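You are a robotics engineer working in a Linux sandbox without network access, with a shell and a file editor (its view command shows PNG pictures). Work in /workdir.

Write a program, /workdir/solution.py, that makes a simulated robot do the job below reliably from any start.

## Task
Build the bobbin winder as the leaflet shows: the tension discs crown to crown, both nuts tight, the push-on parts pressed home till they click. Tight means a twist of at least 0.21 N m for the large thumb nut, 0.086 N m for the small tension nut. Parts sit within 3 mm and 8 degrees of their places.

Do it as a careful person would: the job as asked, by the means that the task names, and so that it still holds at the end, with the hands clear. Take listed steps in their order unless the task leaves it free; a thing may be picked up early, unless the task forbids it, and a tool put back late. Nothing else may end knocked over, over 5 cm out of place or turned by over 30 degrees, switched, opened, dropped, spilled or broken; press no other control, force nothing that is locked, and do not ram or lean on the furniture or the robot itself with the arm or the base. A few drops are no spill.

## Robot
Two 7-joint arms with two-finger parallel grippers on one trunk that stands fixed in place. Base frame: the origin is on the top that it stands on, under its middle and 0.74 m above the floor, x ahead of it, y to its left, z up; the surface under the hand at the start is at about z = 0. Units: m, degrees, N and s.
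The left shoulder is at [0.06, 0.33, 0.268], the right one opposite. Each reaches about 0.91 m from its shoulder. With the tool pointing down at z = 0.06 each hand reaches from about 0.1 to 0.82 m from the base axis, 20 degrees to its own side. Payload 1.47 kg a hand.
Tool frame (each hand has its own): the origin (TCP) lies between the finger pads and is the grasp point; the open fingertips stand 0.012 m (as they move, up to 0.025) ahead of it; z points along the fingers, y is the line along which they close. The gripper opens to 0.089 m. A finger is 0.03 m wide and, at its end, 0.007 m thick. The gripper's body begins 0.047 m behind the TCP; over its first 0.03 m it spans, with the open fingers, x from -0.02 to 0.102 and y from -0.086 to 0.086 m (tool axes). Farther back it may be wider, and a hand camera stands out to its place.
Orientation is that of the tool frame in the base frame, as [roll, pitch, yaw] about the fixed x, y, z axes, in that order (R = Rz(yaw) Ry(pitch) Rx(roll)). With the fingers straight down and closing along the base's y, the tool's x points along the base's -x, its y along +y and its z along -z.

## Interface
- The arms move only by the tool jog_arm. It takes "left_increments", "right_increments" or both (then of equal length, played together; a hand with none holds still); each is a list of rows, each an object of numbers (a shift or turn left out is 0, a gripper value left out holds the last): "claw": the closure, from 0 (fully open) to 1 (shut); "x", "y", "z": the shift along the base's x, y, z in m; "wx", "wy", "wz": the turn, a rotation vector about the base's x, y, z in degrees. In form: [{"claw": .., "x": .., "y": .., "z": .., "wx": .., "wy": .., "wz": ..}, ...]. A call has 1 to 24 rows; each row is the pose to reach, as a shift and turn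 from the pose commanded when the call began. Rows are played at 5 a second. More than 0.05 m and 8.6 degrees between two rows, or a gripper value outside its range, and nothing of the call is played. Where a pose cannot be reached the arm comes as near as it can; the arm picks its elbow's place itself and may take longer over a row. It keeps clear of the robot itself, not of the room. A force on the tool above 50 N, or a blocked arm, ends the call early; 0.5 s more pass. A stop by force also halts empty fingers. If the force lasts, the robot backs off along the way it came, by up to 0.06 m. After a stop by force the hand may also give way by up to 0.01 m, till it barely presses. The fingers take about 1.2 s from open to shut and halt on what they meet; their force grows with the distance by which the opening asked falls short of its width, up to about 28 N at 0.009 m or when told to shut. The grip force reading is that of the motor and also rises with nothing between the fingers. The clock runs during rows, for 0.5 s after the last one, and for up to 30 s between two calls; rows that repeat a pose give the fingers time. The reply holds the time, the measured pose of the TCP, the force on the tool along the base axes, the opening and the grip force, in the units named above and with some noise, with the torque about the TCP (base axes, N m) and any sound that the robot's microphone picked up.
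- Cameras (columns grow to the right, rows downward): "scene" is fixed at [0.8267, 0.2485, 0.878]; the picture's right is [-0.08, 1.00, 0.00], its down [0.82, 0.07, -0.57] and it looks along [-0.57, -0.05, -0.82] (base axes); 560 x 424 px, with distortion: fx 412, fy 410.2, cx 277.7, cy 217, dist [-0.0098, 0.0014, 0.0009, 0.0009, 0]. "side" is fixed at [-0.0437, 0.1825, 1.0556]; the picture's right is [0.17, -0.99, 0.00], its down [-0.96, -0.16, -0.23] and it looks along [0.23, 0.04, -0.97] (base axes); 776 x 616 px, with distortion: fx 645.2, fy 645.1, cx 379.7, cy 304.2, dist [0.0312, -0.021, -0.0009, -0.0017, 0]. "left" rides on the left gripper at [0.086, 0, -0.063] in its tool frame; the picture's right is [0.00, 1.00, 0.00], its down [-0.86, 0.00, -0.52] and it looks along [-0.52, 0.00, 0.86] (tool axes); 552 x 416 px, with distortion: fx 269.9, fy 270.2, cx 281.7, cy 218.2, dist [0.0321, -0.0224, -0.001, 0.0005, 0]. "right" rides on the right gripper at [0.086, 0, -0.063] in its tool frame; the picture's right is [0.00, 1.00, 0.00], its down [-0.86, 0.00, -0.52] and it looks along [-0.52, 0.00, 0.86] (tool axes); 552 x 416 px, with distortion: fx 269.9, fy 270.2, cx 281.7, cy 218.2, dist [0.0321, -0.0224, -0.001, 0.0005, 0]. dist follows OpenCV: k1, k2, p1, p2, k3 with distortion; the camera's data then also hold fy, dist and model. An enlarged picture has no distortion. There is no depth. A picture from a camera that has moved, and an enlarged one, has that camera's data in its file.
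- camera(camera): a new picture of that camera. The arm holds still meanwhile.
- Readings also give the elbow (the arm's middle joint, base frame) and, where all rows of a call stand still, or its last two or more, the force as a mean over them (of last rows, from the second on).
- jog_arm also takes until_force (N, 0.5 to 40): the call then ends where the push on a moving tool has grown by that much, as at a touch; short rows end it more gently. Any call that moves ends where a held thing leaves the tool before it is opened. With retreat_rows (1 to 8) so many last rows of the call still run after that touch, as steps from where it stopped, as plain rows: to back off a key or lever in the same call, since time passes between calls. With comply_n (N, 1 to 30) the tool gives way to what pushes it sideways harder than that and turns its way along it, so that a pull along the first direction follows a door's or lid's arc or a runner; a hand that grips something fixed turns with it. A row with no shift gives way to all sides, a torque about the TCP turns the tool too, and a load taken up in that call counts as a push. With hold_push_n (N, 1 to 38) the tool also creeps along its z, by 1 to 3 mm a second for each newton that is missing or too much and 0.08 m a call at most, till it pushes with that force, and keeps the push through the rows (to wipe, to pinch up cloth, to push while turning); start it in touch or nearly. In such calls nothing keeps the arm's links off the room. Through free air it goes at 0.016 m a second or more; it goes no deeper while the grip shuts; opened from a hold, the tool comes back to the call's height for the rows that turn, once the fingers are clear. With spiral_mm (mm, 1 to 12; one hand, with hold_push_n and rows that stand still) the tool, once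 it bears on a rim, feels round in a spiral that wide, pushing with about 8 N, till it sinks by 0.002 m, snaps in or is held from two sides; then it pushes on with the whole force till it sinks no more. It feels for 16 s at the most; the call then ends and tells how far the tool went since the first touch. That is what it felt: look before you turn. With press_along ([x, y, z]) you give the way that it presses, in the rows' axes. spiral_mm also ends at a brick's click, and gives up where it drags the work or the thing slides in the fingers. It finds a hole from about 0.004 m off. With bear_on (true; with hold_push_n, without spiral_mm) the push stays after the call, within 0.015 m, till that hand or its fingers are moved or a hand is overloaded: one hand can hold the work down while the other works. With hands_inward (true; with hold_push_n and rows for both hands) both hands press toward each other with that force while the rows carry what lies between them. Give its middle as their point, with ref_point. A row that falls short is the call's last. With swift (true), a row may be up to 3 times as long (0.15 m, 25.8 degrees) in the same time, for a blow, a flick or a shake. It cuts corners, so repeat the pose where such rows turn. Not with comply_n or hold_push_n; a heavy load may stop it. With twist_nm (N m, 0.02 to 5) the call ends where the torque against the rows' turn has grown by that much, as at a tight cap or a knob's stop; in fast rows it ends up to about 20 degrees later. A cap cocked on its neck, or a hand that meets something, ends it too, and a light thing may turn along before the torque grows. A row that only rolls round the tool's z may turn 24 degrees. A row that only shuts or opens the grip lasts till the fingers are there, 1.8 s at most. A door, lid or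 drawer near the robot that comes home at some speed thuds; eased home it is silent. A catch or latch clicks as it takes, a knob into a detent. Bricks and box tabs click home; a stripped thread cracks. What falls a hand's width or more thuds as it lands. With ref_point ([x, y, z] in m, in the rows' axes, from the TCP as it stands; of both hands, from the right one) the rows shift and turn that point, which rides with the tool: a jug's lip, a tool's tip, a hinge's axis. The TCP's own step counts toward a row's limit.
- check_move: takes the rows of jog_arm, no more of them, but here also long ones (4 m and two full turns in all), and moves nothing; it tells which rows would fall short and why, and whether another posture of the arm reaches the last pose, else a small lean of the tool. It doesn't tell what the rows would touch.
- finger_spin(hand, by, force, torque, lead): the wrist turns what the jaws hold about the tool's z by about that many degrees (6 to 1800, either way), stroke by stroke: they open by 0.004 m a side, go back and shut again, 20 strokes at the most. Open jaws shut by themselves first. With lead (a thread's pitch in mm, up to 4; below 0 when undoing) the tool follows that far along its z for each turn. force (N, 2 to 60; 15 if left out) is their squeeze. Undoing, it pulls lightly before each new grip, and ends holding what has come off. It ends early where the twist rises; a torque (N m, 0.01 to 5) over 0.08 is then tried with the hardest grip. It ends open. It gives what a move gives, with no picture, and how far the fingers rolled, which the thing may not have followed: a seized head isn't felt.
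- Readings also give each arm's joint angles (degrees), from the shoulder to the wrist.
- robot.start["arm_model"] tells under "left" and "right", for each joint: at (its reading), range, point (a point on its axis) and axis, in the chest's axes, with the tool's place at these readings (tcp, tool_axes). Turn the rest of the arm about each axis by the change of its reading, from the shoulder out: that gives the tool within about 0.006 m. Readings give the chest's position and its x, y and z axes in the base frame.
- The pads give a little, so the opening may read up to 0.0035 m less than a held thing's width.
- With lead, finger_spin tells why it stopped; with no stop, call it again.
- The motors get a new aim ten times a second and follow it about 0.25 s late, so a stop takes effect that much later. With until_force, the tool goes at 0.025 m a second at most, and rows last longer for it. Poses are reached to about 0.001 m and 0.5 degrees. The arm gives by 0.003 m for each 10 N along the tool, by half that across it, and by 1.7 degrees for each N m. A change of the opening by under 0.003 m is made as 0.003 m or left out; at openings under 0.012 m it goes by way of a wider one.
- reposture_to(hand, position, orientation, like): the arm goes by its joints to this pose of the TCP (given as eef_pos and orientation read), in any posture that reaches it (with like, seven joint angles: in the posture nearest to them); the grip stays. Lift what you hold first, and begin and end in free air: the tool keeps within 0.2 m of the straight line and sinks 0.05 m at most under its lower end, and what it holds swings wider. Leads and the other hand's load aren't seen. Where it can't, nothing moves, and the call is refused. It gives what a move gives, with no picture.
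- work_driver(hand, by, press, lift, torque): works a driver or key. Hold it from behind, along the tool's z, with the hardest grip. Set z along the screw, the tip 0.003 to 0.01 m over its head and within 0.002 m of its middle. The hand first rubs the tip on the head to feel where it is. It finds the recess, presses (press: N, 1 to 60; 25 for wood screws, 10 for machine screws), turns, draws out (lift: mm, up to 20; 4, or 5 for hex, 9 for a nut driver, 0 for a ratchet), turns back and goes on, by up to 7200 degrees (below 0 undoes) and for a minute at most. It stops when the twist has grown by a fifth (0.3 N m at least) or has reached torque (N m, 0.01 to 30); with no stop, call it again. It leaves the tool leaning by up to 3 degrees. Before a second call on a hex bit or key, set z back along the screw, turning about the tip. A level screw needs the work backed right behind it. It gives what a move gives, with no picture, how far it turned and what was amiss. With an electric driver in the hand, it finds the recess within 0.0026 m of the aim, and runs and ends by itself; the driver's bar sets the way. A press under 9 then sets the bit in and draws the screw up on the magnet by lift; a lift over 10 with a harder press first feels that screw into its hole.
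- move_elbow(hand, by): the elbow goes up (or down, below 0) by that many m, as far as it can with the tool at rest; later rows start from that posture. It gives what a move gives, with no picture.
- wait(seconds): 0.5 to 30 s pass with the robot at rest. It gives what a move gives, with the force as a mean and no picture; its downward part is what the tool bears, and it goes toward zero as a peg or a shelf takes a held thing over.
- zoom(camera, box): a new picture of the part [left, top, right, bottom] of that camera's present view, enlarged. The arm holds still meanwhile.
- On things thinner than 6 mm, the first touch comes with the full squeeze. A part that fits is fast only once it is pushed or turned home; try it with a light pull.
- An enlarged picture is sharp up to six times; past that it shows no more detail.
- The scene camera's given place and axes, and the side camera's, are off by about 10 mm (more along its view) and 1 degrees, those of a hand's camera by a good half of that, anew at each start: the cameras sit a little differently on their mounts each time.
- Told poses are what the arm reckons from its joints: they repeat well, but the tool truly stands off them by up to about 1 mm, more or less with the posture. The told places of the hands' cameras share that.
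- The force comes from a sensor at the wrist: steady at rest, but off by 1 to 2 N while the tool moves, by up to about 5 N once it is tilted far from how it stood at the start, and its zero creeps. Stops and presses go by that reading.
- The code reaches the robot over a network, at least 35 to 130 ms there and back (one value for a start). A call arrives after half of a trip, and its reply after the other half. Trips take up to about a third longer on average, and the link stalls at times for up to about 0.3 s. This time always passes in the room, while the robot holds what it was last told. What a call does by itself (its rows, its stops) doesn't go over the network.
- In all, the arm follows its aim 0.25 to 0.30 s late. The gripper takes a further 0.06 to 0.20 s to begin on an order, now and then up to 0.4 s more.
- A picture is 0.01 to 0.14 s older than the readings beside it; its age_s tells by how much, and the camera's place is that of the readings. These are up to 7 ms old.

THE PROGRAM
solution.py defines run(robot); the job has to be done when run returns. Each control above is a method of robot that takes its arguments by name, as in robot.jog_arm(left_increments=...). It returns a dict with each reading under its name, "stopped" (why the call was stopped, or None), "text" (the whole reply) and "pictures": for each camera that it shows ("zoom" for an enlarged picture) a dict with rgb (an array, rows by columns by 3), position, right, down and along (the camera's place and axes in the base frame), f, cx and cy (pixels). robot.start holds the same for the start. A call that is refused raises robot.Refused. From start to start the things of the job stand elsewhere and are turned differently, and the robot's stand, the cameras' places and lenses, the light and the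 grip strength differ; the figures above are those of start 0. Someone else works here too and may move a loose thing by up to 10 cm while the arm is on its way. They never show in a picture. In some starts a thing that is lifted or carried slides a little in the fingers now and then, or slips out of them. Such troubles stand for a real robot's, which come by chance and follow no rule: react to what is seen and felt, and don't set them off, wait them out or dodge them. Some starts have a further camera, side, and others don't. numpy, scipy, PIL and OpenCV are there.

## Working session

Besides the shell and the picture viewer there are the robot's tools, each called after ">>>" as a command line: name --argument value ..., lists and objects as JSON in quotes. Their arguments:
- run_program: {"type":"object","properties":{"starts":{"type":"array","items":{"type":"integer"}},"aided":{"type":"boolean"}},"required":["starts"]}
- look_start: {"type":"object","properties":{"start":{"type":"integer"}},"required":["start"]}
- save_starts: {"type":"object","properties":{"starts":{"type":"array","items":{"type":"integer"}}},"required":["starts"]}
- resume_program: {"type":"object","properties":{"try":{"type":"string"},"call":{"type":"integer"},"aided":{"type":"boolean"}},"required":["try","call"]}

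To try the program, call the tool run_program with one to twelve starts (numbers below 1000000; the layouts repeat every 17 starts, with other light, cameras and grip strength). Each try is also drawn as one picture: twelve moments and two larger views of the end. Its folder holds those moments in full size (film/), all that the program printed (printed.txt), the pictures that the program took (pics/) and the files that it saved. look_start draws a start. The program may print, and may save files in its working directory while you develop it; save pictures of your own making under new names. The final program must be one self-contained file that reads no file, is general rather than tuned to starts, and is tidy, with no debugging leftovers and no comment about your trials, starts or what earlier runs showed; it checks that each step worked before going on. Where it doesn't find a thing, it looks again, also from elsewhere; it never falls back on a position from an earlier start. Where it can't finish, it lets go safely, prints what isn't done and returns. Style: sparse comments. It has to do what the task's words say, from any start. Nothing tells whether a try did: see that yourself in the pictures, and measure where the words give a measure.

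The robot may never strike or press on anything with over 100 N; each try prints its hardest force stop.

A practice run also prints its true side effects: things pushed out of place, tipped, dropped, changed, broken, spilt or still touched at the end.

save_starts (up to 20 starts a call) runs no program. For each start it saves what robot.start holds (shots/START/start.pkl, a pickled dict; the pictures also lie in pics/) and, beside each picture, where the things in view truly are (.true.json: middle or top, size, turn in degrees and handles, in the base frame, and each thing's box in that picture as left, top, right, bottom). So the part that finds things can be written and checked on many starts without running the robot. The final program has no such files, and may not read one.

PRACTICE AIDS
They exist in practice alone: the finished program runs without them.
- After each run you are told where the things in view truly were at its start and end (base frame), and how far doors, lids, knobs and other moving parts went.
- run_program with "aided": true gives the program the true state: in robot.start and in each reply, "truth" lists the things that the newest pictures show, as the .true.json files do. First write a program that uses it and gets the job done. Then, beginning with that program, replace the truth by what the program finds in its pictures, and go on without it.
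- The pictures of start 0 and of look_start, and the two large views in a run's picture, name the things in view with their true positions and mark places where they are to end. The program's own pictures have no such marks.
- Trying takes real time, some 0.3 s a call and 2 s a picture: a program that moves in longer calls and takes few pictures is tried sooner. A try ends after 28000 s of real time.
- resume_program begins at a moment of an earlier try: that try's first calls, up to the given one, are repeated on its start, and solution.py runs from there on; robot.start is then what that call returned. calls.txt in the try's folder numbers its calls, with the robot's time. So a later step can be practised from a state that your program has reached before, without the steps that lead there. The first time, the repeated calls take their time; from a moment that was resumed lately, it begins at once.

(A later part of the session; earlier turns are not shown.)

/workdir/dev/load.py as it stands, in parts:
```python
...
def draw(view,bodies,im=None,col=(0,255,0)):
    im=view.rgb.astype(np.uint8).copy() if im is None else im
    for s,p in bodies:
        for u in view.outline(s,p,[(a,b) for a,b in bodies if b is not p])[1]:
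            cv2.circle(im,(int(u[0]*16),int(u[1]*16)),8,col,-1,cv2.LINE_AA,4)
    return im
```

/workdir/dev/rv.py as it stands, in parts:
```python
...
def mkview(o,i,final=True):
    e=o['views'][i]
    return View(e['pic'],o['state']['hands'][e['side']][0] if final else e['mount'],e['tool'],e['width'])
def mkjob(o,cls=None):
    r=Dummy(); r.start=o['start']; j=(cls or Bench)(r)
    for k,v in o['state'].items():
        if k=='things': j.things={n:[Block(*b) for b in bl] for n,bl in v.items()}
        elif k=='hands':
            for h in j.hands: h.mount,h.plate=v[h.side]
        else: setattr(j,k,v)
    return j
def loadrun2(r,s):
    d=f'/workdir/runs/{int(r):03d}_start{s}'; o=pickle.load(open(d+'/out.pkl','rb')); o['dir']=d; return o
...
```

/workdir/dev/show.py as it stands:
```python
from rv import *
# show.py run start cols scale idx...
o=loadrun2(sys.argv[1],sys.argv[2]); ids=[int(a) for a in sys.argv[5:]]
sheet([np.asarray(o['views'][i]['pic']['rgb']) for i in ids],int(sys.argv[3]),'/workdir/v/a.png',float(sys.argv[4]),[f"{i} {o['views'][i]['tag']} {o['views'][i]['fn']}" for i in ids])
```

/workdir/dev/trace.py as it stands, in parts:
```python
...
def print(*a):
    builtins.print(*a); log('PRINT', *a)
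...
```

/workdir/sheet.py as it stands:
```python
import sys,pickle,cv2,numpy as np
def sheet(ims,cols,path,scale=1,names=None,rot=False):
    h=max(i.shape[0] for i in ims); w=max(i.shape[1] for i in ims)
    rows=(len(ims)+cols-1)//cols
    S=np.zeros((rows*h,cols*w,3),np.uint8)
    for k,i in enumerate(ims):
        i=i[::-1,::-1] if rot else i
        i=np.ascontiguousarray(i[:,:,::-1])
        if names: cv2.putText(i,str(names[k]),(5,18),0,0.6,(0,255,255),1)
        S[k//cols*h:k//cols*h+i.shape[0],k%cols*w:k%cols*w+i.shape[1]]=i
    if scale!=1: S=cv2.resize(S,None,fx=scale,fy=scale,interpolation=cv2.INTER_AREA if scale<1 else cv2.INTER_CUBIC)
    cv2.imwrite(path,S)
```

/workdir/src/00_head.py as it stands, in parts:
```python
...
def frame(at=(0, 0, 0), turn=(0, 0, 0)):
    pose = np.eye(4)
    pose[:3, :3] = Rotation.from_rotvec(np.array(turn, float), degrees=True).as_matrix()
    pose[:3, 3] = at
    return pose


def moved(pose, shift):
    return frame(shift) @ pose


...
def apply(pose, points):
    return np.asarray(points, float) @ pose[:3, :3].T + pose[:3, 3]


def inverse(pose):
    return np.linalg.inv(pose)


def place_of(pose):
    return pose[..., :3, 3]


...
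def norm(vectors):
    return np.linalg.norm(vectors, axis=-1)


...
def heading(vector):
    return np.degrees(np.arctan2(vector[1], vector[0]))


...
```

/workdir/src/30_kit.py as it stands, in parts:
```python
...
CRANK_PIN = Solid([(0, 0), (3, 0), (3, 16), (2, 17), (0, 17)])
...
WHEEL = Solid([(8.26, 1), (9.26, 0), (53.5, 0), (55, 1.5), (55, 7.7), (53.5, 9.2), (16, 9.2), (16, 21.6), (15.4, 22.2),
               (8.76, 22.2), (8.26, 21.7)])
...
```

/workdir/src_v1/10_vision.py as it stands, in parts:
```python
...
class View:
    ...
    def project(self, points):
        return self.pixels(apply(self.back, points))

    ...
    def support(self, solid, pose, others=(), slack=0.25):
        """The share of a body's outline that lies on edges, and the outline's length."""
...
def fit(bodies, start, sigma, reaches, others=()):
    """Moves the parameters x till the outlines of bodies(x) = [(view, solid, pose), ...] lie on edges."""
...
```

```bash
cd /workdir && cat src/10_vision.py
```

```text
# ---------------------------------------------------------------- seeing

CAMERA_AT = np.array([86.0, 0, -63])
CAMERA = frame(CAMERA_AT, -31.15 * Y) @ frame(turn=90 * Z)
FINGER_HALF_WIDTH = 15


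def tip_reach(width):
    """How far the fingertips stand ahead of the TCP at this opening."""
    return np.sqrt(55 ** 2 - (width / 2 - 9) ** 2) - 29.7


class Solid:
    """A body of revolution, given by its outline in (radius, height), counterclockwise."""
    GRAIN = 0.1

    def __init__(self, outline):
        self.outline = np.array(outline, float)
        self.radius, self.height = self.outline.max(0)
        self.sides = np.roll(self.outline, -1, 0) - self.outline
        self.normals = unit(self.sides[:, ::-1] * [1, -1])
        mask = np.zeros((int(self.height / self.GRAIN) + 9, int(self.radius / self.GRAIN) + 5), np.uint8)
        cv2.fillPoly(mask, [np.round(self.outline / self.GRAIN + [0, 4]).astype(np.int32)], 1)
        self.mask = cv2.erode(mask, np.ones((3, 3), np.uint8)) > 0
        self.middle = (np.average(rows, weights=columns) - 4) * self.GRAIN * Z
        self.traced, self.stances = {}, self.find_stances()

    def find_stances(self):
        """The poses in which the body rests on a level, with its middle over the origin."""
        hull = cv2.convexHull(np.vstack([self.outline, self.outline * [-1, 1]]).astype(np.float32))[:, 0]
        found = []
        for a, b in zip(hull - self.middle[::2], np.roll(hull, -1, 0) - self.middle[::2]):
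            along = unit(b - a)
            down = a - along * (a @ along)
            if down[0] > -1e-3 and -(a @ along) > 1 < b @ along and norm(b - a) > 0.3 * norm(down):
                tilt = np.degrees(np.arctan2(abs(down[0]), -down[1]))
                found.append(frame(norm(down) * Z, tilt * Y) @ frame(-self.middle))
        return sorted(found, key=lambda pose: -pose[2, 2])

    def edges(self, eye):
        """Points, tangents and lengths of the rims and silhouettes that face an eye."""
        sight = eye - self.middle
        key = (int(angle_between(sight, Z) / 1.5), round(8 * np.log(norm(sight))))
        if key not in self.traced:
            slope = np.radians(1.5 * key[0] + 0.75)
            self.traced[key] = self.trace(self.middle + np.exp(key[1] / 8) * (np.sin(slope) * X + np.cos(slope) * Z))
        points, tangents, weights = self.traced[key]
        toward = unit(sight * [1, 1, 0] + 1e-6 * X)
        axes = np.array([toward, [-toward[1], toward[0], 0], Z])
        return points @ axes, tangents @ axes, weights

    def trace(self, eye):
        found = []
        for i, (r, z) in enumerate(self.outline):
            before, after, side = self.normals[i - 1], self.normals[i], self.sides[i]
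            if r > 0.1:
                count = int(np.clip(4 * r, 24, 96))
                angles = np.arange(count) * 2 * np.pi / count
                out = np.c_[np.cos(angles), np.sin(angles), 0 * angles]
                rim = r * out + z * Z
                front = [((eye - rim) * (n[0] * out + n[1] * Z)).sum(1) > 0 for n in (before, after)]
                crease = 0.4 * (before @ after < 0.85)
                weight = (front[0] != front[1]) + crease * (front[0] & front[1])
                found.append((rim, np.cross(Z, out), weight * 2 * np.pi * r / count))
            cosine = (after[0] * r + after[1] * (z - eye[2])) / (after[0] * np.hypot(*eye[:2]) + 1e-9)
            if abs(cosine) < 1 and r + side[0] / 2 > 0.1:
                count = int(norm(side) / 1.5) + 1
                line = self.outline[i] + (np.arange(count)[:, None] + 0.5) / count * side
                for angle in np.arctan2(eye[1], eye[0]) + np.arccos(cosine) * np.array([-1, 1]):
                    plane = np.array([[np.cos(angle), np.sin(angle), 0], Z])
                    found.append((line @ plane, np.tile(unit(side) @ plane, (count, 1)),
                                  np.full(count, norm(side) / count)))
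        points, tangents, weights = (np.concatenate(part) for part in zip(*found))
        keep = np.flatnonzero(weights > 0)
        keep = keep[~self.blocks(points[keep], eye)]
        return points[keep], tangents[keep], weights[keep]

    def blocks(self, points, eye):
        """Whether the body lies between each point and the eye."""
        rays = unit(eye - points)
        nearest = ((self.height / 2 * Z - points) * rays).sum(1)
        span = np.hypot(self.radius, self.height / 2)
        first = np.maximum(nearest - span, 0.4)
        steps = first[:, None] + np.maximum(nearest + span - first, 0)[:, None] * np.linspace(0, 1, 80)
        x, y, z = (points.T[..., None] + rays.T[..., None] * steps) / self.GRAIN
        rows = np.clip(z + 4.5, 0, self.mask.shape[0] - 1).astype(int)
        columns = np.minimum(np.sqrt(x * x + y * y) + 0.5, self.mask.shape[1] - 1).astype(int)
        return self.mask[rows, columns].any(1)


class Slab:
    """A flat board, with its origin in the middle of its top."""
    radius = 0

    def __init__(self, length, width, height):
        self.half, self.height = np.array([length, width, 0]) / 2, height

    def edges(self, eye):
        found = []
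        for out, along in ((X, Y), (-X, Y), (Y, X), (-Y, X)):
            line = out * self.half + np.linspace(-0.92, 0.92, 40)[:, None] * along * self.half
            facing, length = (eye - line[0]) @ out > 0, along @ self.half / 40
            found.append((line, np.tile(along, (40, 1)), np.full(40, length * (0.3 if facing else 1))))
            if facing:
                found.append((line - self.height * Z, np.tile(along, (40, 1)), np.full(40, length / 2)))
        return [np.concatenate(part) for part in zip(*found)]

    def blocks(self, points, eye):
        return np.zeros(len(points), bool)


class View:
    """A pinhole picture; of a hand camera also with the tool's pose and opening."""

    def __init__(self, picture, mount=np.eye(4), tool=None, width=None):
        self.rgb = np.asarray(picture['rgb'], np.float32)
        self.smooth = cv2.GaussianBlur(self.rgb, (0, 0), 0.9)
        self.f, self.centre = picture['f'], np.array([picture['cx'], picture['cy']])
        self.size = np.array(self.rgb.shape[1::-1])
        self.told = frame(1000 * np.asarray(picture['position']))
        axes = np.c_[picture['right'], picture['down'], picture['along']]
        self.told[:3, :3] = Rotation.from_matrix(axes).as_matrix()
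        self.tool, self.width, self.maps = tool, width, None
        if tool is not None:
            self.tool = frame(place_of(tool))
            self.tool[:3, :3] = self.told[:3, :3] @ CAMERA[:3, :3].T
            self.told = self.tool @ CAMERA
        self.set_mount(mount)

    def set_mount(self, mount):
        self.pose = self.told @ mount
        self.eye, self.back = place_of(self.pose), inverse(self.pose)

    def pixels(self, local):
        return local[..., :2] / np.maximum(local[..., 2:], 1) * self.f + self.centre

    def project(self, points):
        return self.pixels(apply(self.back, points))

    def on_level(self, pixel, z):
        ray = self.pose[:3, :3] @ np.r_[(pixel - self.centre) / self.f, 1]
        return self.eye + ray * (z - self.eye[2]) / min(ray[2], -1e-3)

    def scale_at(self, point):
        return self.f / apply(self.back, point)[2]

    def shows(self, points, margin=0):
        """Whether the points lie in the picture and not behind the camera's own fingers."""
        pixels = self.project(points)
        shown = ((pixels > 3 - margin) & (pixels < self.size - 4 + margin)).all(-1)
        if self.tool is not None:
            rays = apply(inverse(self.tool), points) - CAMERA_AT
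            for x in np.linspace(-1, 1, 3) * FINGER_HALF_WIDTH:
                share = (x - CAMERA_AT[0]) / np.minimum(rays[..., 0], -1e-6)
                at = CAMERA_AT + share[..., None] * rays
                shown &= ~((share < 1) & (abs(at[..., 1]) > self.width / 2 + 1.5)
                           & (abs(at[..., 1]) < self.width / 2 + 14 + np.maximum(-at[..., 2], 0))
                           & (at[..., 2] < tip_reach(self.width) + 1))
        return shown

    def sample(self, pixels):
        grid = pixels.reshape(len(pixels), -1, 2).astype(np.float32)
        colours = cv2.remap(self.smooth, grid[..., 0], grid[..., 1], cv2.INTER_CUBIC, borderMode=cv2.BORDER_REPLICATE)
        return np.maximum(colours, 0).reshape(*pixels.shape[:-1], 3)

    def edge_offsets(self, pixels, normals, reach):
        """Along each normal, the offset of the likeliest edge and how clear that edge is."""
        steps = np.arange(-reach - 1, reach + 1.01, 0.5)
        along = normals[:, ::-1] * [-1, 1]
        grid = (pixels[:, None, None] + steps[:, None, None] * normals[:, None, None]
                + np.array([-1.5, 0, 1.5])[:, None] * along[:, None, None])
        colours = self.sample(grid).mean(2)
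        slope = norm(colours[:, 2:] - colours[:, :-2]) / (colours.mean((1, 2))[:, None] + 20)
        peak = (slope[:, 1:-1] >= slope[:, 2:]) & (slope[:, 1:-1] > slope[:, :-2])
        steps = steps[2:-2]
        best = (np.sqrt(slope[:, 1:-1]) * peak * np.exp(-0.5 * (steps / (0.6 * reach)) ** 2)).argmax(1)
        rows = np.arange(len(pixels))
        a, b, c = (slope[rows, best + k] for k in range(3))
        offsets = steps[best] + 0.5 * np.clip(0.5 * (a - c) / np.minimum(a - 2 * b + c, -1e-9), -1, 1)
        return offsets, np.clip((b - 0.03) / 0.06, 0, 1) * peak[rows, best]

    def outline(self, solid, pose, others=(), margin=0):
        """The visible edges of a body: its own points, their pixels, normals and lengths."""
        points, tangents, weights = solid.edges(apply(inverse(pose), self.eye))
        world = apply(pose, points)
        keep = self.shows(world, margin)
        for other, other_pose in others:
            back = inverse(other_pose)
            keep[keep] = ~other.blocks(apply(back, world[keep]), apply(back, self.eye))
        pixels = self.project(world[keep])
        along = unit(self.project(apply(pose, points + 0.1 * tangents)[keep]) - pixels)
        return points[keep], pixels, along[:, ::-1] * [-1, 1], weights[keep]

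    def support(self, solid, pose, others=(), slack=0.25):
        """The share of a body's outline that lies on edges, and the outline's length."""
        _, pixels, normals, weights = self.outline(solid, pose, others)
        if len(pixels) < 8:
            return 0.0, 0.0
        reach = max(1.2, slack * self.scale_at(place_of(pose)))
        offsets, clear = self.edge_offsets(pixels, normals, np.ceil(2 * reach))
        return float((weights * clear) @ (abs(offsets) < reach) / weights.sum()), float(weights.sum())

    def edge_maps(self):
        """For eight directions, how clearly each pixel of a coarse copy lies on an edge."""
        if self.maps is None:
            shrink = min(1, 2.2 / self.scale_at(self.on_level(self.size / 2, 10)))
            small = cv2.GaussianBlur(cv2.resize(self.rgb, None, None, shrink, shrink, cv2.INTER_AREA), (0, 0), 0.7)
            dx, dy = (cv2.Sobel(np.log(small + 20), -1, *order, scale=1 / 8) for order in ((1, 0), (0, 1)))
            xx, xy, yy = (dx * dx).sum(2), (dx * dy).sum(2), (dy * dy).sum(2)
            floor, maps = 0.012 + 2 * np.median(np.sqrt(xx + yy)), []
            for angle in np.arange(8) * np.pi / 4:
                along = (xx - yy) * np.cos(angle) + 2 * xy * np.sin(angle)
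                energy = np.maximum(along - 0.4 * (xx + yy), 0).astype(np.float32)
                maps.append(np.pad(cv2.GaussianBlur(energy / (energy + floor ** 2), (0, 0), 0.8) - 0.3, 120))
            self.maps = shrink, np.array(maps, np.float32)
        return self.maps

    def slide(self, solid, pose, reach, others=()):
        """Slides a body on its level to where most of its outline lies on edges; returns that length and the pose."""
        shrink, maps = self.edge_maps()
        middle = apply(pose, solid.middle)
        span = int(min(reach * self.scale_at(middle) * shrink, 59))
        _, pixels, normals, weights = self.outline(solid, pose, others, margin=span / shrink)
        if len(pixels) < 8:
            return -np.inf, pose
        directions = np.round(np.arctan2(normals[:, 1], normals[:, 0]) * 8 / np.pi).astype(int) % 8
        columns, rows = np.round((pixels.T + 0.5) * shrink - 0.5).astype(int) + 120 - span
        windows = np.lib.stride_tricks.sliding_window_view(maps, (2 * span + 1,) * 2, (1, 2))
        scores = np.einsum('n,nij->ij', weights.astype(np.float32), windows[directions, rows, columns])
        row, column = np.unravel_index(scores.argmax(), scores.shape)
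        shift = (np.array([column, row]) - span) / shrink
        return float(scores.max()), moved(pose, self.on_level(self.project(middle) + shift, middle[2]) - middle)

    def colours_in(self, solid, pose):
        """A sample of the pixels inside a body's outline."""
        mask = np.zeros(self.rgb.shape[:2], np.uint8)
        cv2.fillConvexPoly(mask, cv2.convexHull(self.outline(solid, pose, margin=300)[1].astype(np.int32)), 1)
        return self.smooth[mask > 0][::7]

    def from_above(self, base, us, vs, z=0, hidden=None):
        """The picture laid onto a level, on a grid of a frame, and where the picture shows that level."""
        grid = apply(base, np.dstack([*np.meshgrid(us, vs), np.zeros((len(vs), len(us)))]))
        grid[..., 2] = z
        return self.sample(self.project(grid)), self.shows(grid) & (True if hidden is None else ~hidden(grid))


def fit(bodies, start, sigma, reaches, others=()):
    """Moves the parameters x till the outlines of bodies(x) = [(view, solid, pose), ...] lie on edges."""
    start, x = np.array(start, float), np.array(start, float)
    prior = np.diag(1 / np.array(sigma, float) ** 2)
    for reach in reaches:
        matches, listed = [], bodies(x)
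        for index, (view, solid, pose) in enumerate(listed):
            near = [(s, p) for v, s, p in listed if v is view and p is not pose] + list(others)
            near = [(s, p) for s, p in near if norm(place_of(p - pose)[:2]) < s.radius + solid.radius + s.height]
            points, pixels, normals, weights = view.outline(solid, pose, near)
            if len(points):
                scale = view.scale_at(place_of(pose))
                span = max(2.5, np.ceil(reach * scale))
                offsets, clear = view.edge_offsets(pixels, normals, span)
                matches.append((index, points, normals, pixels + normals * offsets[:, None],
                                weights * clear, np.full(len(points), span)))
        if not matches:
            break

        def misses(values):
            now = bodies(values)
            return np.concatenate([((now[i][0].project(apply(now[i][2], points)) - goal) * normals).sum(1)
                                   for i, points, normals, goal, _, _ in matches])

        weights, spans = (np.concatenate([match[k] for match in matches]) for k in (4, 5))
        miss = misses(x)
        slopes = np.array([(misses(x + 1e-3 * e) - miss) / 1e-3 for e in np.eye(len(x))]).T
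        step = np.zeros(len(x))
        for _ in range(8):
            trust = 2 * weights / spans ** 2 / (1 + ((miss + slopes @ step) / (0.35 * spans)) ** 2) ** 2
            step = -np.linalg.solve(slopes.T @ (slopes * trust[:, None]) + prior,
                                    slopes.T @ (trust * miss) + prior @ (x - start))
        x = x + step
    return x


def find_dark_slab(view, slab, z, hidden=None):
    """The contrast and pose of the best rectangle of this size that is darker than what lies round it."""
    middle, half = view.on_level(view.size / 2, z), 200
    grain = np.clip(1.5 / view.scale_at(middle), 1.5, 3.5)
    steps = np.arange(-half, half + 1) * grain
    image, shown = view.from_above(frame(middle), steps, steps, z, hidden)
    light = np.where(shown, np.log(image[..., :2].mean(2) + 8), np.nan).astype(np.float32)
    a, b = np.round(slab.half[:2] / grain).astype(int)
    best = (-1, None)
    for yaw in np.arange(0, 180, 2.0):
        warp = cv2.getRotationMatrix2D((half, half), yaw, 1)
        turned = cv2.warpAffine(light, warp, light.shape, borderValue=np.nan)
        score = 0
        for axis, offset, length in ((1, a, (1, 2 * b)), (0, b, (2 * a, 1))):
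            for side in (-1, 1):
                rise = np.roll(turned, -side * (offset + 4), axis) - np.roll(turned, -side * (offset - 2), axis)
                score = score + cv2.blur(np.nan_to_num(np.clip(rise, -0.2, 0.5)), length) * max(length)
        score = cv2.GaussianBlur(score / (2 * (a + b)), (0, 0), 1.5)
        row, column = np.unravel_index(score.argmax(), score.shape)
        if score[row, column] > best[0]:
            best = (float(score[row, column]), frame(middle, yaw * Z) @ frame((steps[column], steps[row], 0)))
    return best


def round_spots(view, size):
    """Pixels where edges of all directions gather within about size pixels; the strongest first."""
    light = np.log(view.smooth + 25)
    dx, dy = (cv2.Sobel(light, -1, *order, scale=1 / 8) for order in ((1, 0), (0, 1)))
    strength = np.sqrt((dx * dx + dy * dy).sum(2))
    floor = 2.5 * np.median(strength)
    gain = np.clip((strength - floor) / (floor + 0.02), 0, 1) / (strength ** 2 + 1e-9)
    xx, xy, yy = (cv2.GaussianBlur((a * b).sum(2) * gain, (0, 0), size) for a, b in ((dx, dx), (dx, dy), (dy, dy)))
    least = (xx + yy) / 2 - np.hypot((xx - yy) / 2, xy)
    window = np.ones((int(2.5 * size) | 1,) * 2, np.uint8)
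    rows, columns = np.nonzero((least == cv2.dilate(least, window)) & (least > 0.015))
    return np.c_[columns, rows][np.argsort(-least[rows, columns])]
```

```bash
cd /workdir/dev && cat load.py; python3 show.py 17 3 3 1 105 111 112 113 114 128; cp ../v/a.png ../v/b.png; python3 - <<'EOF'
from rv import *
for s in (0,1,2,3):
    o=loadrun2(17,s)
    print(s,[(i,v['tag'][:5],v['fn'][:9]) for i,v in enumerate(o['views']) if v['tag'] in('wheel','washer','large nut')])
EOF
```

```text
import glob,sys,pickle,json,time,os
sys.path.insert(0,'/workdir')
from sheet import sheet
exec(compile(''.join(open(f).read() for f in sorted(glob.glob('/workdir/src/[0-9]*.py'))),'solution.py','exec'))
np.set_printoptions(precision=2,suppress=True,linewidth=160)
def shot(i): return pickle.load(open(f'/workdir/shots/{i}/start.pkl','rb'))
def truth(i):
    out=[]
    for f in sorted(glob.glob(f'/workdir/shots/{i}/pics/*.true.json')):
        for t in json.load(open(f))['things']:
            if not any(o['name']==t['name'] and o['centre']==t['centre'] for o in out): out.append(t)
    return out
def draw(view,bodies,im=None,col=(0,255,0)):
    im=view.rgb.astype(np.uint8).copy() if im is None else im
    for s,p in bodies:
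        for u in view.outline(s,p,[(a,b) for a,b in bodies if b is not p])[1]:
            cv2.circle(im,(int(u[0]*16),int(u[1]*16)),8,col,-1,cv2.LINE_AA,4)
    return im
0 [(89, 'wheel', 'inspect'), (90, 'wheel', 'inspect'), (91, 'wheel', 'measure_g'), (92, 'wheel', 'measure_g'), (93, 'wheel', 'measure_h'), (94, 'wheel', 'measure_h'), (95, 'wheel', 'check_sea'), (96, 'washe', 'inspect'), (97, 'washe', 'measure_g'), (98, 'washe', 'measure_g'), (99, 'washe', 'measure_h'), (100, 'washe', 'check_sea'), (101, 'large', 'inspect'), (102, 'large', 'measure_g'), (103, 'large', 'measure_g'), (104, 'large', 'measure_h'), (105, 'large', 'check_sea')]
1 [(77, 'wheel', 'inspect'), (78, 'wheel', 'inspect'), (79, 'wheel', 'measure_g'), (80, 'wheel', 'measure_g'), (81, 'wheel', 'measure_h'), (82, 'wheel', 'measure_h'), (83, 'wheel', 'check_sea'), (84, 'washe', 'inspect'), (85, 'washe', 'inspect'), (86, 'washe', 'measure_g'), (87, 'washe', 'measure_g'), (88, 'washe', 'measure_g'), (89, 'washe', 'measure_h'), (90, 'washe', 'check_sea'), (91, 'large', 'inspect'), (92, 'large', 'measure_g'), (93, 'large', 'measure_g'), (94, 'large', 'measure_h'), (95, 'large', 'check_sea')]
2 [(109, 'wheel', 'inspect'), (110, 'wheel', 'inspect'), (111, 'wheel', 'measure_g'), (112, 'wheel', 'look'), (113, 'wheel', 'scan'), (114, 'wheel', 'scan'), (115, 'wheel', 'inspect'), (116, 'wheel', 'inspect'), (117, 'wheel', 'measure_g'), (118, 'wheel', 'measure_g'), (119, 'wheel', 'measure_h'), (120, 'wheel', 'measure_h'), (121, 'wheel', 'check_sea'), (122, 'wheel', 'look'), (123, 'washe', 'inspect'), (124, 'washe', 'inspect'), (125, 'washe', 'measure_g'), (126, 'washe', 'measure_g'), (127, 'washe', 'measure_g'), (128, 'washe', 'measure_h'), (129, 'washe', 'check_sea'), (130, 'large', 'inspect'), (131, 'large', 'measure_g'),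 (132, 'large', 'measure_g'), (133, 'large', 'measure_h'), (134, 'large', 'check_sea')]
3 [(82, 'wheel', 'inspect'), (83, 'wheel', 'inspect'), (84, 'wheel', 'measure_g'), (85, 'wheel', 'look'), (86, 'wheel', 'scan'), (87, 'wheel', 'scan'), (88, 'wheel', 'inspect'), (89, 'wheel', 'inspect'), (90, 'wheel', 'measure_g'), (91, 'wheel', 'measure_g'), (92, 'wheel', 'measure_h'), (93, 'wheel', 'measure_h'), (94, 'wheel', 'check_sea'), (95, 'washe', 'inspect'), (96, 'washe', 'measure_g'), (97, 'washe', 'measure_g'), (98, 'washe', 'measure_h'), (99, 'washe', 'check_sea'), (100, 'large', 'inspect'), (101, 'large', 'measure_g'), (102, 'large', 'measure_g'), (103, 'large', 'measure_h'), (104, 'large', 'check_sea')]
```

View /workdir/v/b.png

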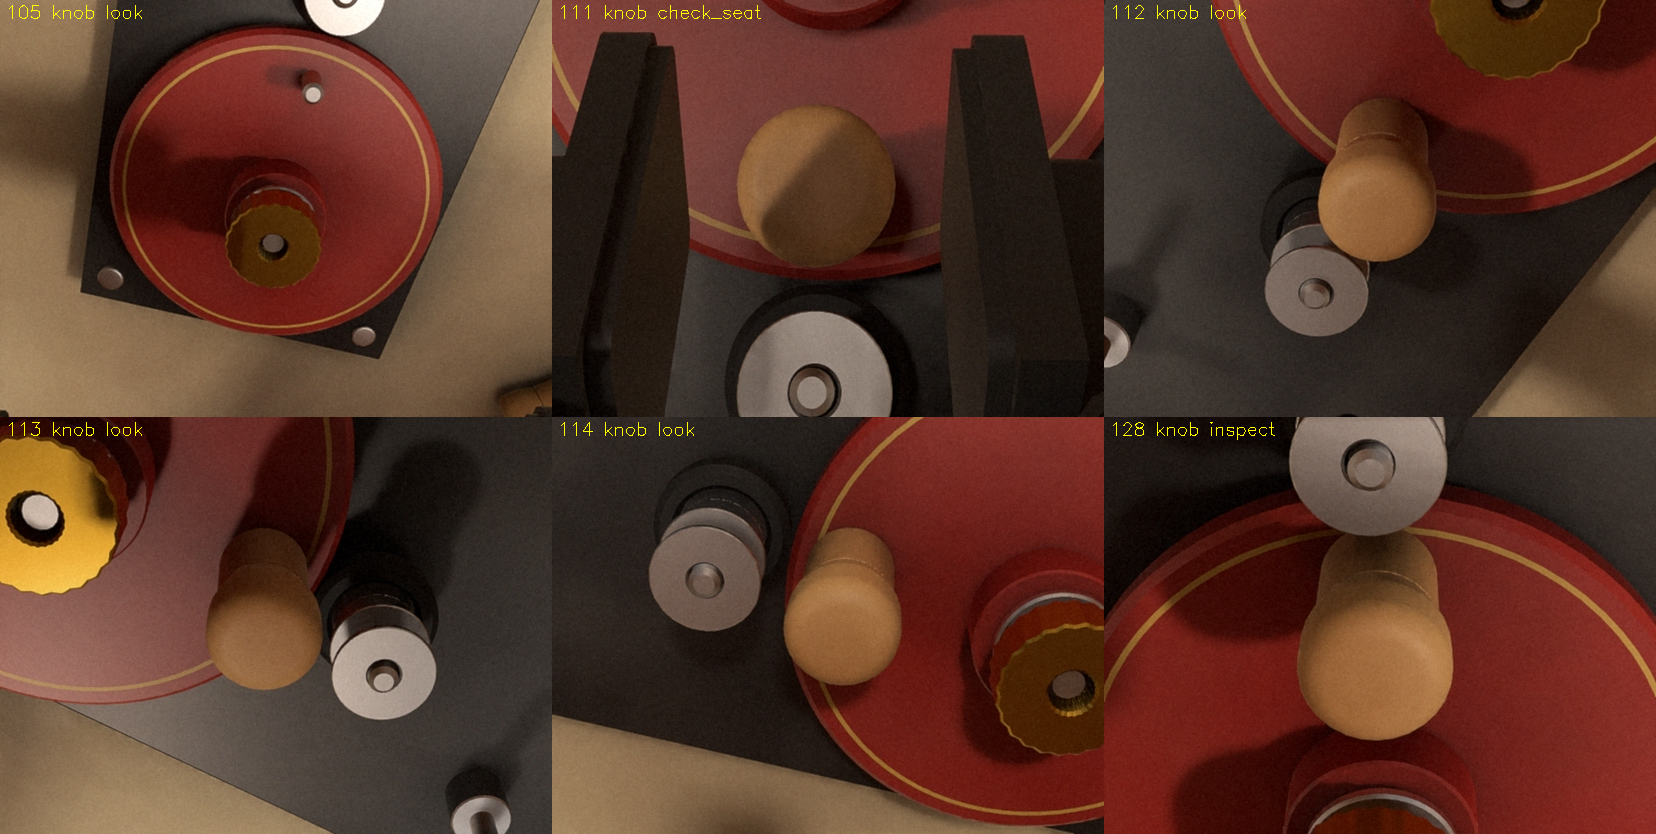

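```bash
cd /workdir/dev && cat > t_pin.py <<'EOF'
from rv import *
ims=[]
for s,ids in ((0,[95,100,106]),(1,[83,90,96]),(2,[122,129,135]),(3,[94,99,105])):
    o=loadrun2(17,s); j=mkjob(o,Store)
    for i in ids:
        e=o['views'][i]; v=mkview(o,i); h=j.hands[e['side']=='right']
        W=h.plate@o['views'][ids[-1]+1]['built']['wheel']
        if e['fn']!='look': continue
        x=fit(lambda x:[(v,WHEEL,moved(W,x))],[0,0,0],[2,2,0.3],[2,1.2,.7,.4]); W2=moved(W,x)
        def pin(y): return W2@frame((y[0],y[1],9.2+y[2]))
        best_=max(((r,t,0) for r in np.arange(38,47,.5) for t in np.arange(-8,8,.5)),key=lambda y:v.support(CRANK_PIN,pin(y),[(WHEEL,W2)],0.4)[0])
        y=fit(lambda y:[(v,CRANK_PIN,pin(y))],best_,[2,2,0.01],[1,.7,.4],[(WHEEL,W2)])
        print(s,i,'wheel',x,'pin',y,v.support(CRANK_PIN,pin(y),[(WHEEL,W2)],0.4), 'eye',apply(inverse(W2),v.eye).round())
        im=draw(v,[(CRANK_PIN,pin(y))]); c=v.project(apply(pin(y),9*Z)).astype(int)
        raw=v.rgb.astype(np.uint8)
        ims+= [cv2.resize(a[max(c[1]-40,0):c[1]+40,max(c[0]-40,0):c[0]+40],(320,320),interpolation=cv2.INTER_CUBIC) for a in (raw,im)]
sheet(ims,4,'/workdir/v/a.png',1)
EOF
python3 t_pin.py
```

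```text
0 106 wheel [ 0.33 -0.03  0.42] pin [41.42  3.75 -0.  ] (0.8971675440793471, 59.33185608623121) eye [-35.  85. 200.]
1 96 wheel [-0.85  0.12  0.56] pin [41.46  3.84 -0.  ] (0.7340384610751806, 59.33185608623121) eye [-29.  78. 192.]
2 122 wheel [-1.37  0.85 -0.31] pin [42.79  2.28 -0.  ] (0.8471946709942081, 58.86161092470812) eye [-107.   64.  141.]
2 135 wheel [ 0.75  0.07 -0.23] pin [43.03  0.06 -0.  ] (0.7704150079208228, 59.33185608623121) eye [-86.  25. 193.]
3 105 wheel [-1.05  0.11  0.59] pin [42.18 -0.98 -0.  ] (0.8384991214763781, 59.33185608623121) eye [ 88.  17. 202.]
```

View /workdir/v/a.png

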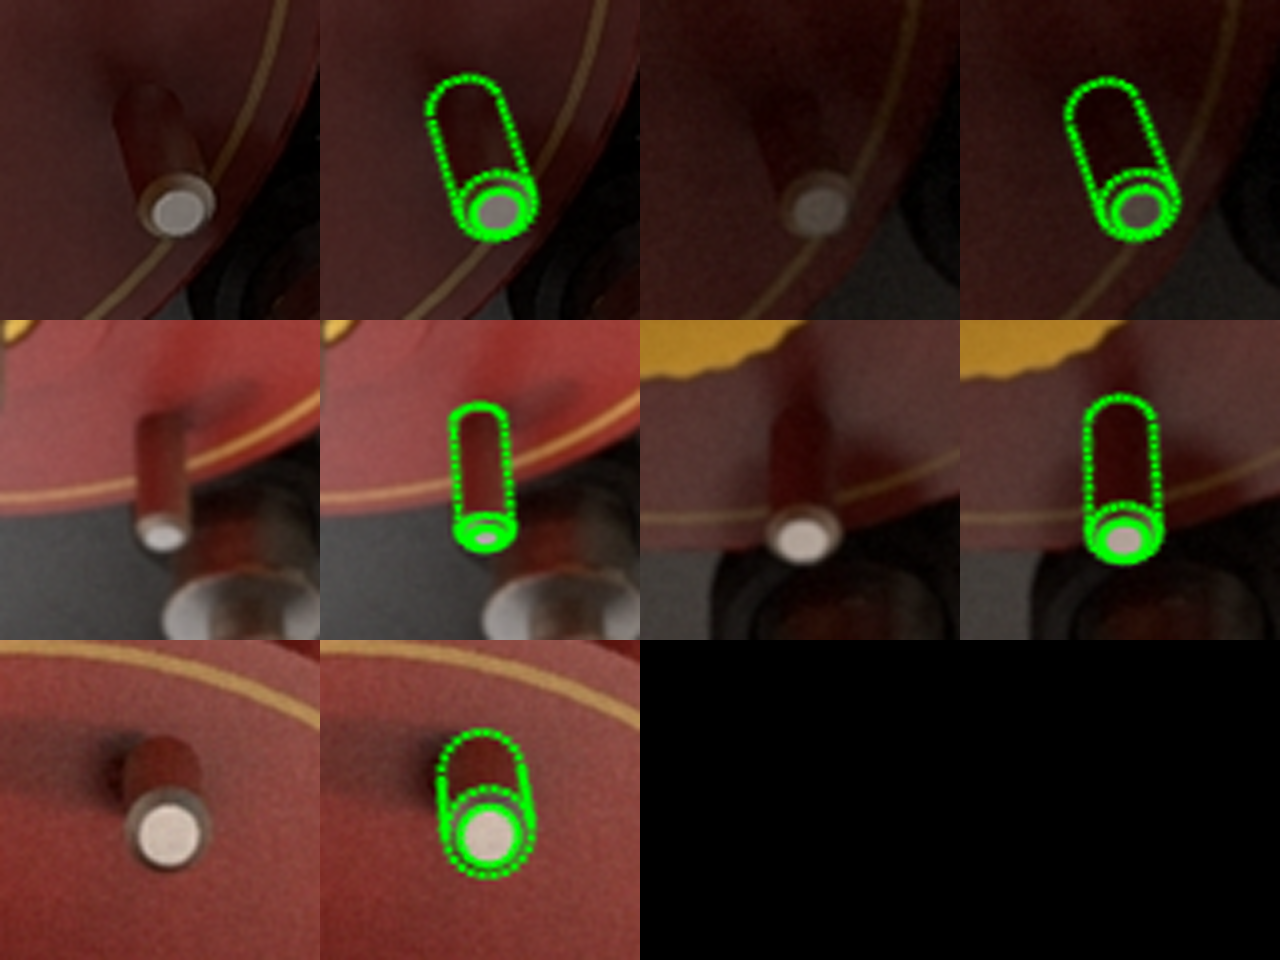

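```bash
cd /workdir/dev && cat > t_pin2.py <<'EOF'
from rv import *
from scipy.optimize import least_squares
data=[]
for s in range(4):
    o=loadrun2(17,s); j=mkjob(o,Store)
    for i,e in enumerate(o['views']):
        h=j.hands[e['side']=='right']
        if e['tag']=='wheel' and e['fn']=='measure_grip' and o['views'][i-1]['fn']=='inspect':
            W=e['tool']@e['grip']; W=frame((*place_of(W)[:2],0),heading(W[:3,0])*Z)
            data.append((s,i-1,mkview(o,i-1),W))
        if e['tag']=='knob' and e['fn']=='look' and o['views'][i-1]['tag']=='large nut':
            data.append((s,i,mkview(o,i),h.plate@o['views'][i+1]['built']['wheel']))
ims=[]
for s,i,v,W in data:
    x=fit(lambda x:[(v,WHEEL,moved(W,x))],[0,0,0],[2,2,0.05],[2,1.2,.7,.4]); W2=moved(W,x)
    def pin(y): return W2@frame((y[0],y[1],9.2+y[2]))
    b=max(((r,t,0) for r in np.arange(39,46,.5) for t in np.arange(-8,8,.5)),key=lambda y:v.support(CRANK_PIN,pin(y),[(WHEEL,W2)],0.4)[0])
    y=fit(lambda y:[(v,CRANK_PIN,pin(y))],b,[2,2,0.01],[1,.7,.4],[(WHEEL,W2)])
    print(s,i,'wheel',x,np.round(v.support(WHEEL,W2),2),'pin r %.2f'%norm(y[:2]),np.round(v.support(CRANK_PIN,pin(y),[(WHEEL,W2)],0.4),2), 'eye',apply(inverse(W2@frame(turn=heading(y)*Z)),v.eye).round())
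    ims.append(draw(v,[(WHEEL,W2),(CRANK_PIN,pin(y))]))
sheet(ims[:6],3,'/workdir/v/a.png',1.1)
EOF
python3 t_pin2.py
```

```text
0 90 wheel [-0.09  0.03  0.08] [  0.82 767.68] pin r 42.23 [ 0.81 59.33] eye [ 76.  55. 171.]
0 106 wheel [0.27 0.   0.03] [  0.77 770.83] pin r 41.74 [ 0.89 59.33] eye [-28.  88. 200.]
1 78 wheel [ 0.09 -0.02  0.05] [  0.76 765.7 ] pin r 41.39 [ 0.73 59.33] eye [-83. -12. 163.]
1 96 wheel [-0.9   0.17  0.04] [  0.73 770.83] pin r 41.81 [ 0.76 59.33] eye [-22.  81. 193.]
2 110 wheel [ 0.04 -0.35  0.01] [  0.79 767.68] pin r 42.25 [ 0.83 59.33] eye [ 66. -63. 164.]
2 116 wheel [-0.    0.05  0.05] [  0.78 764.73] pin r 42.33 [ 0.9  59.33] eye [ 92.   4. 163.]
2 135 wheel [ 0.85  0.08 -0.01] [  0.38 770.83] pin r 42.94 [ 0.78 59.33] eye [-86.  25. 193.]
3 83 wheel [0.2  0.   0.06] [  0.83 764.81] pin r 42.10 [ 0.77 59.33] eye [ 29. -85. 174.]
3 89 wheel [0.02 0.1  0.06] [  0.81 764.81] pin r 42.42 [ 0.79 59.33] eye [ 90.  11. 174.]
3 105 wheel [-1.06  0.21  0.05] [  0.74 770.83] pin r 42.15 [ 0.86 59.33] eye [ 88.  19. 203.]
```

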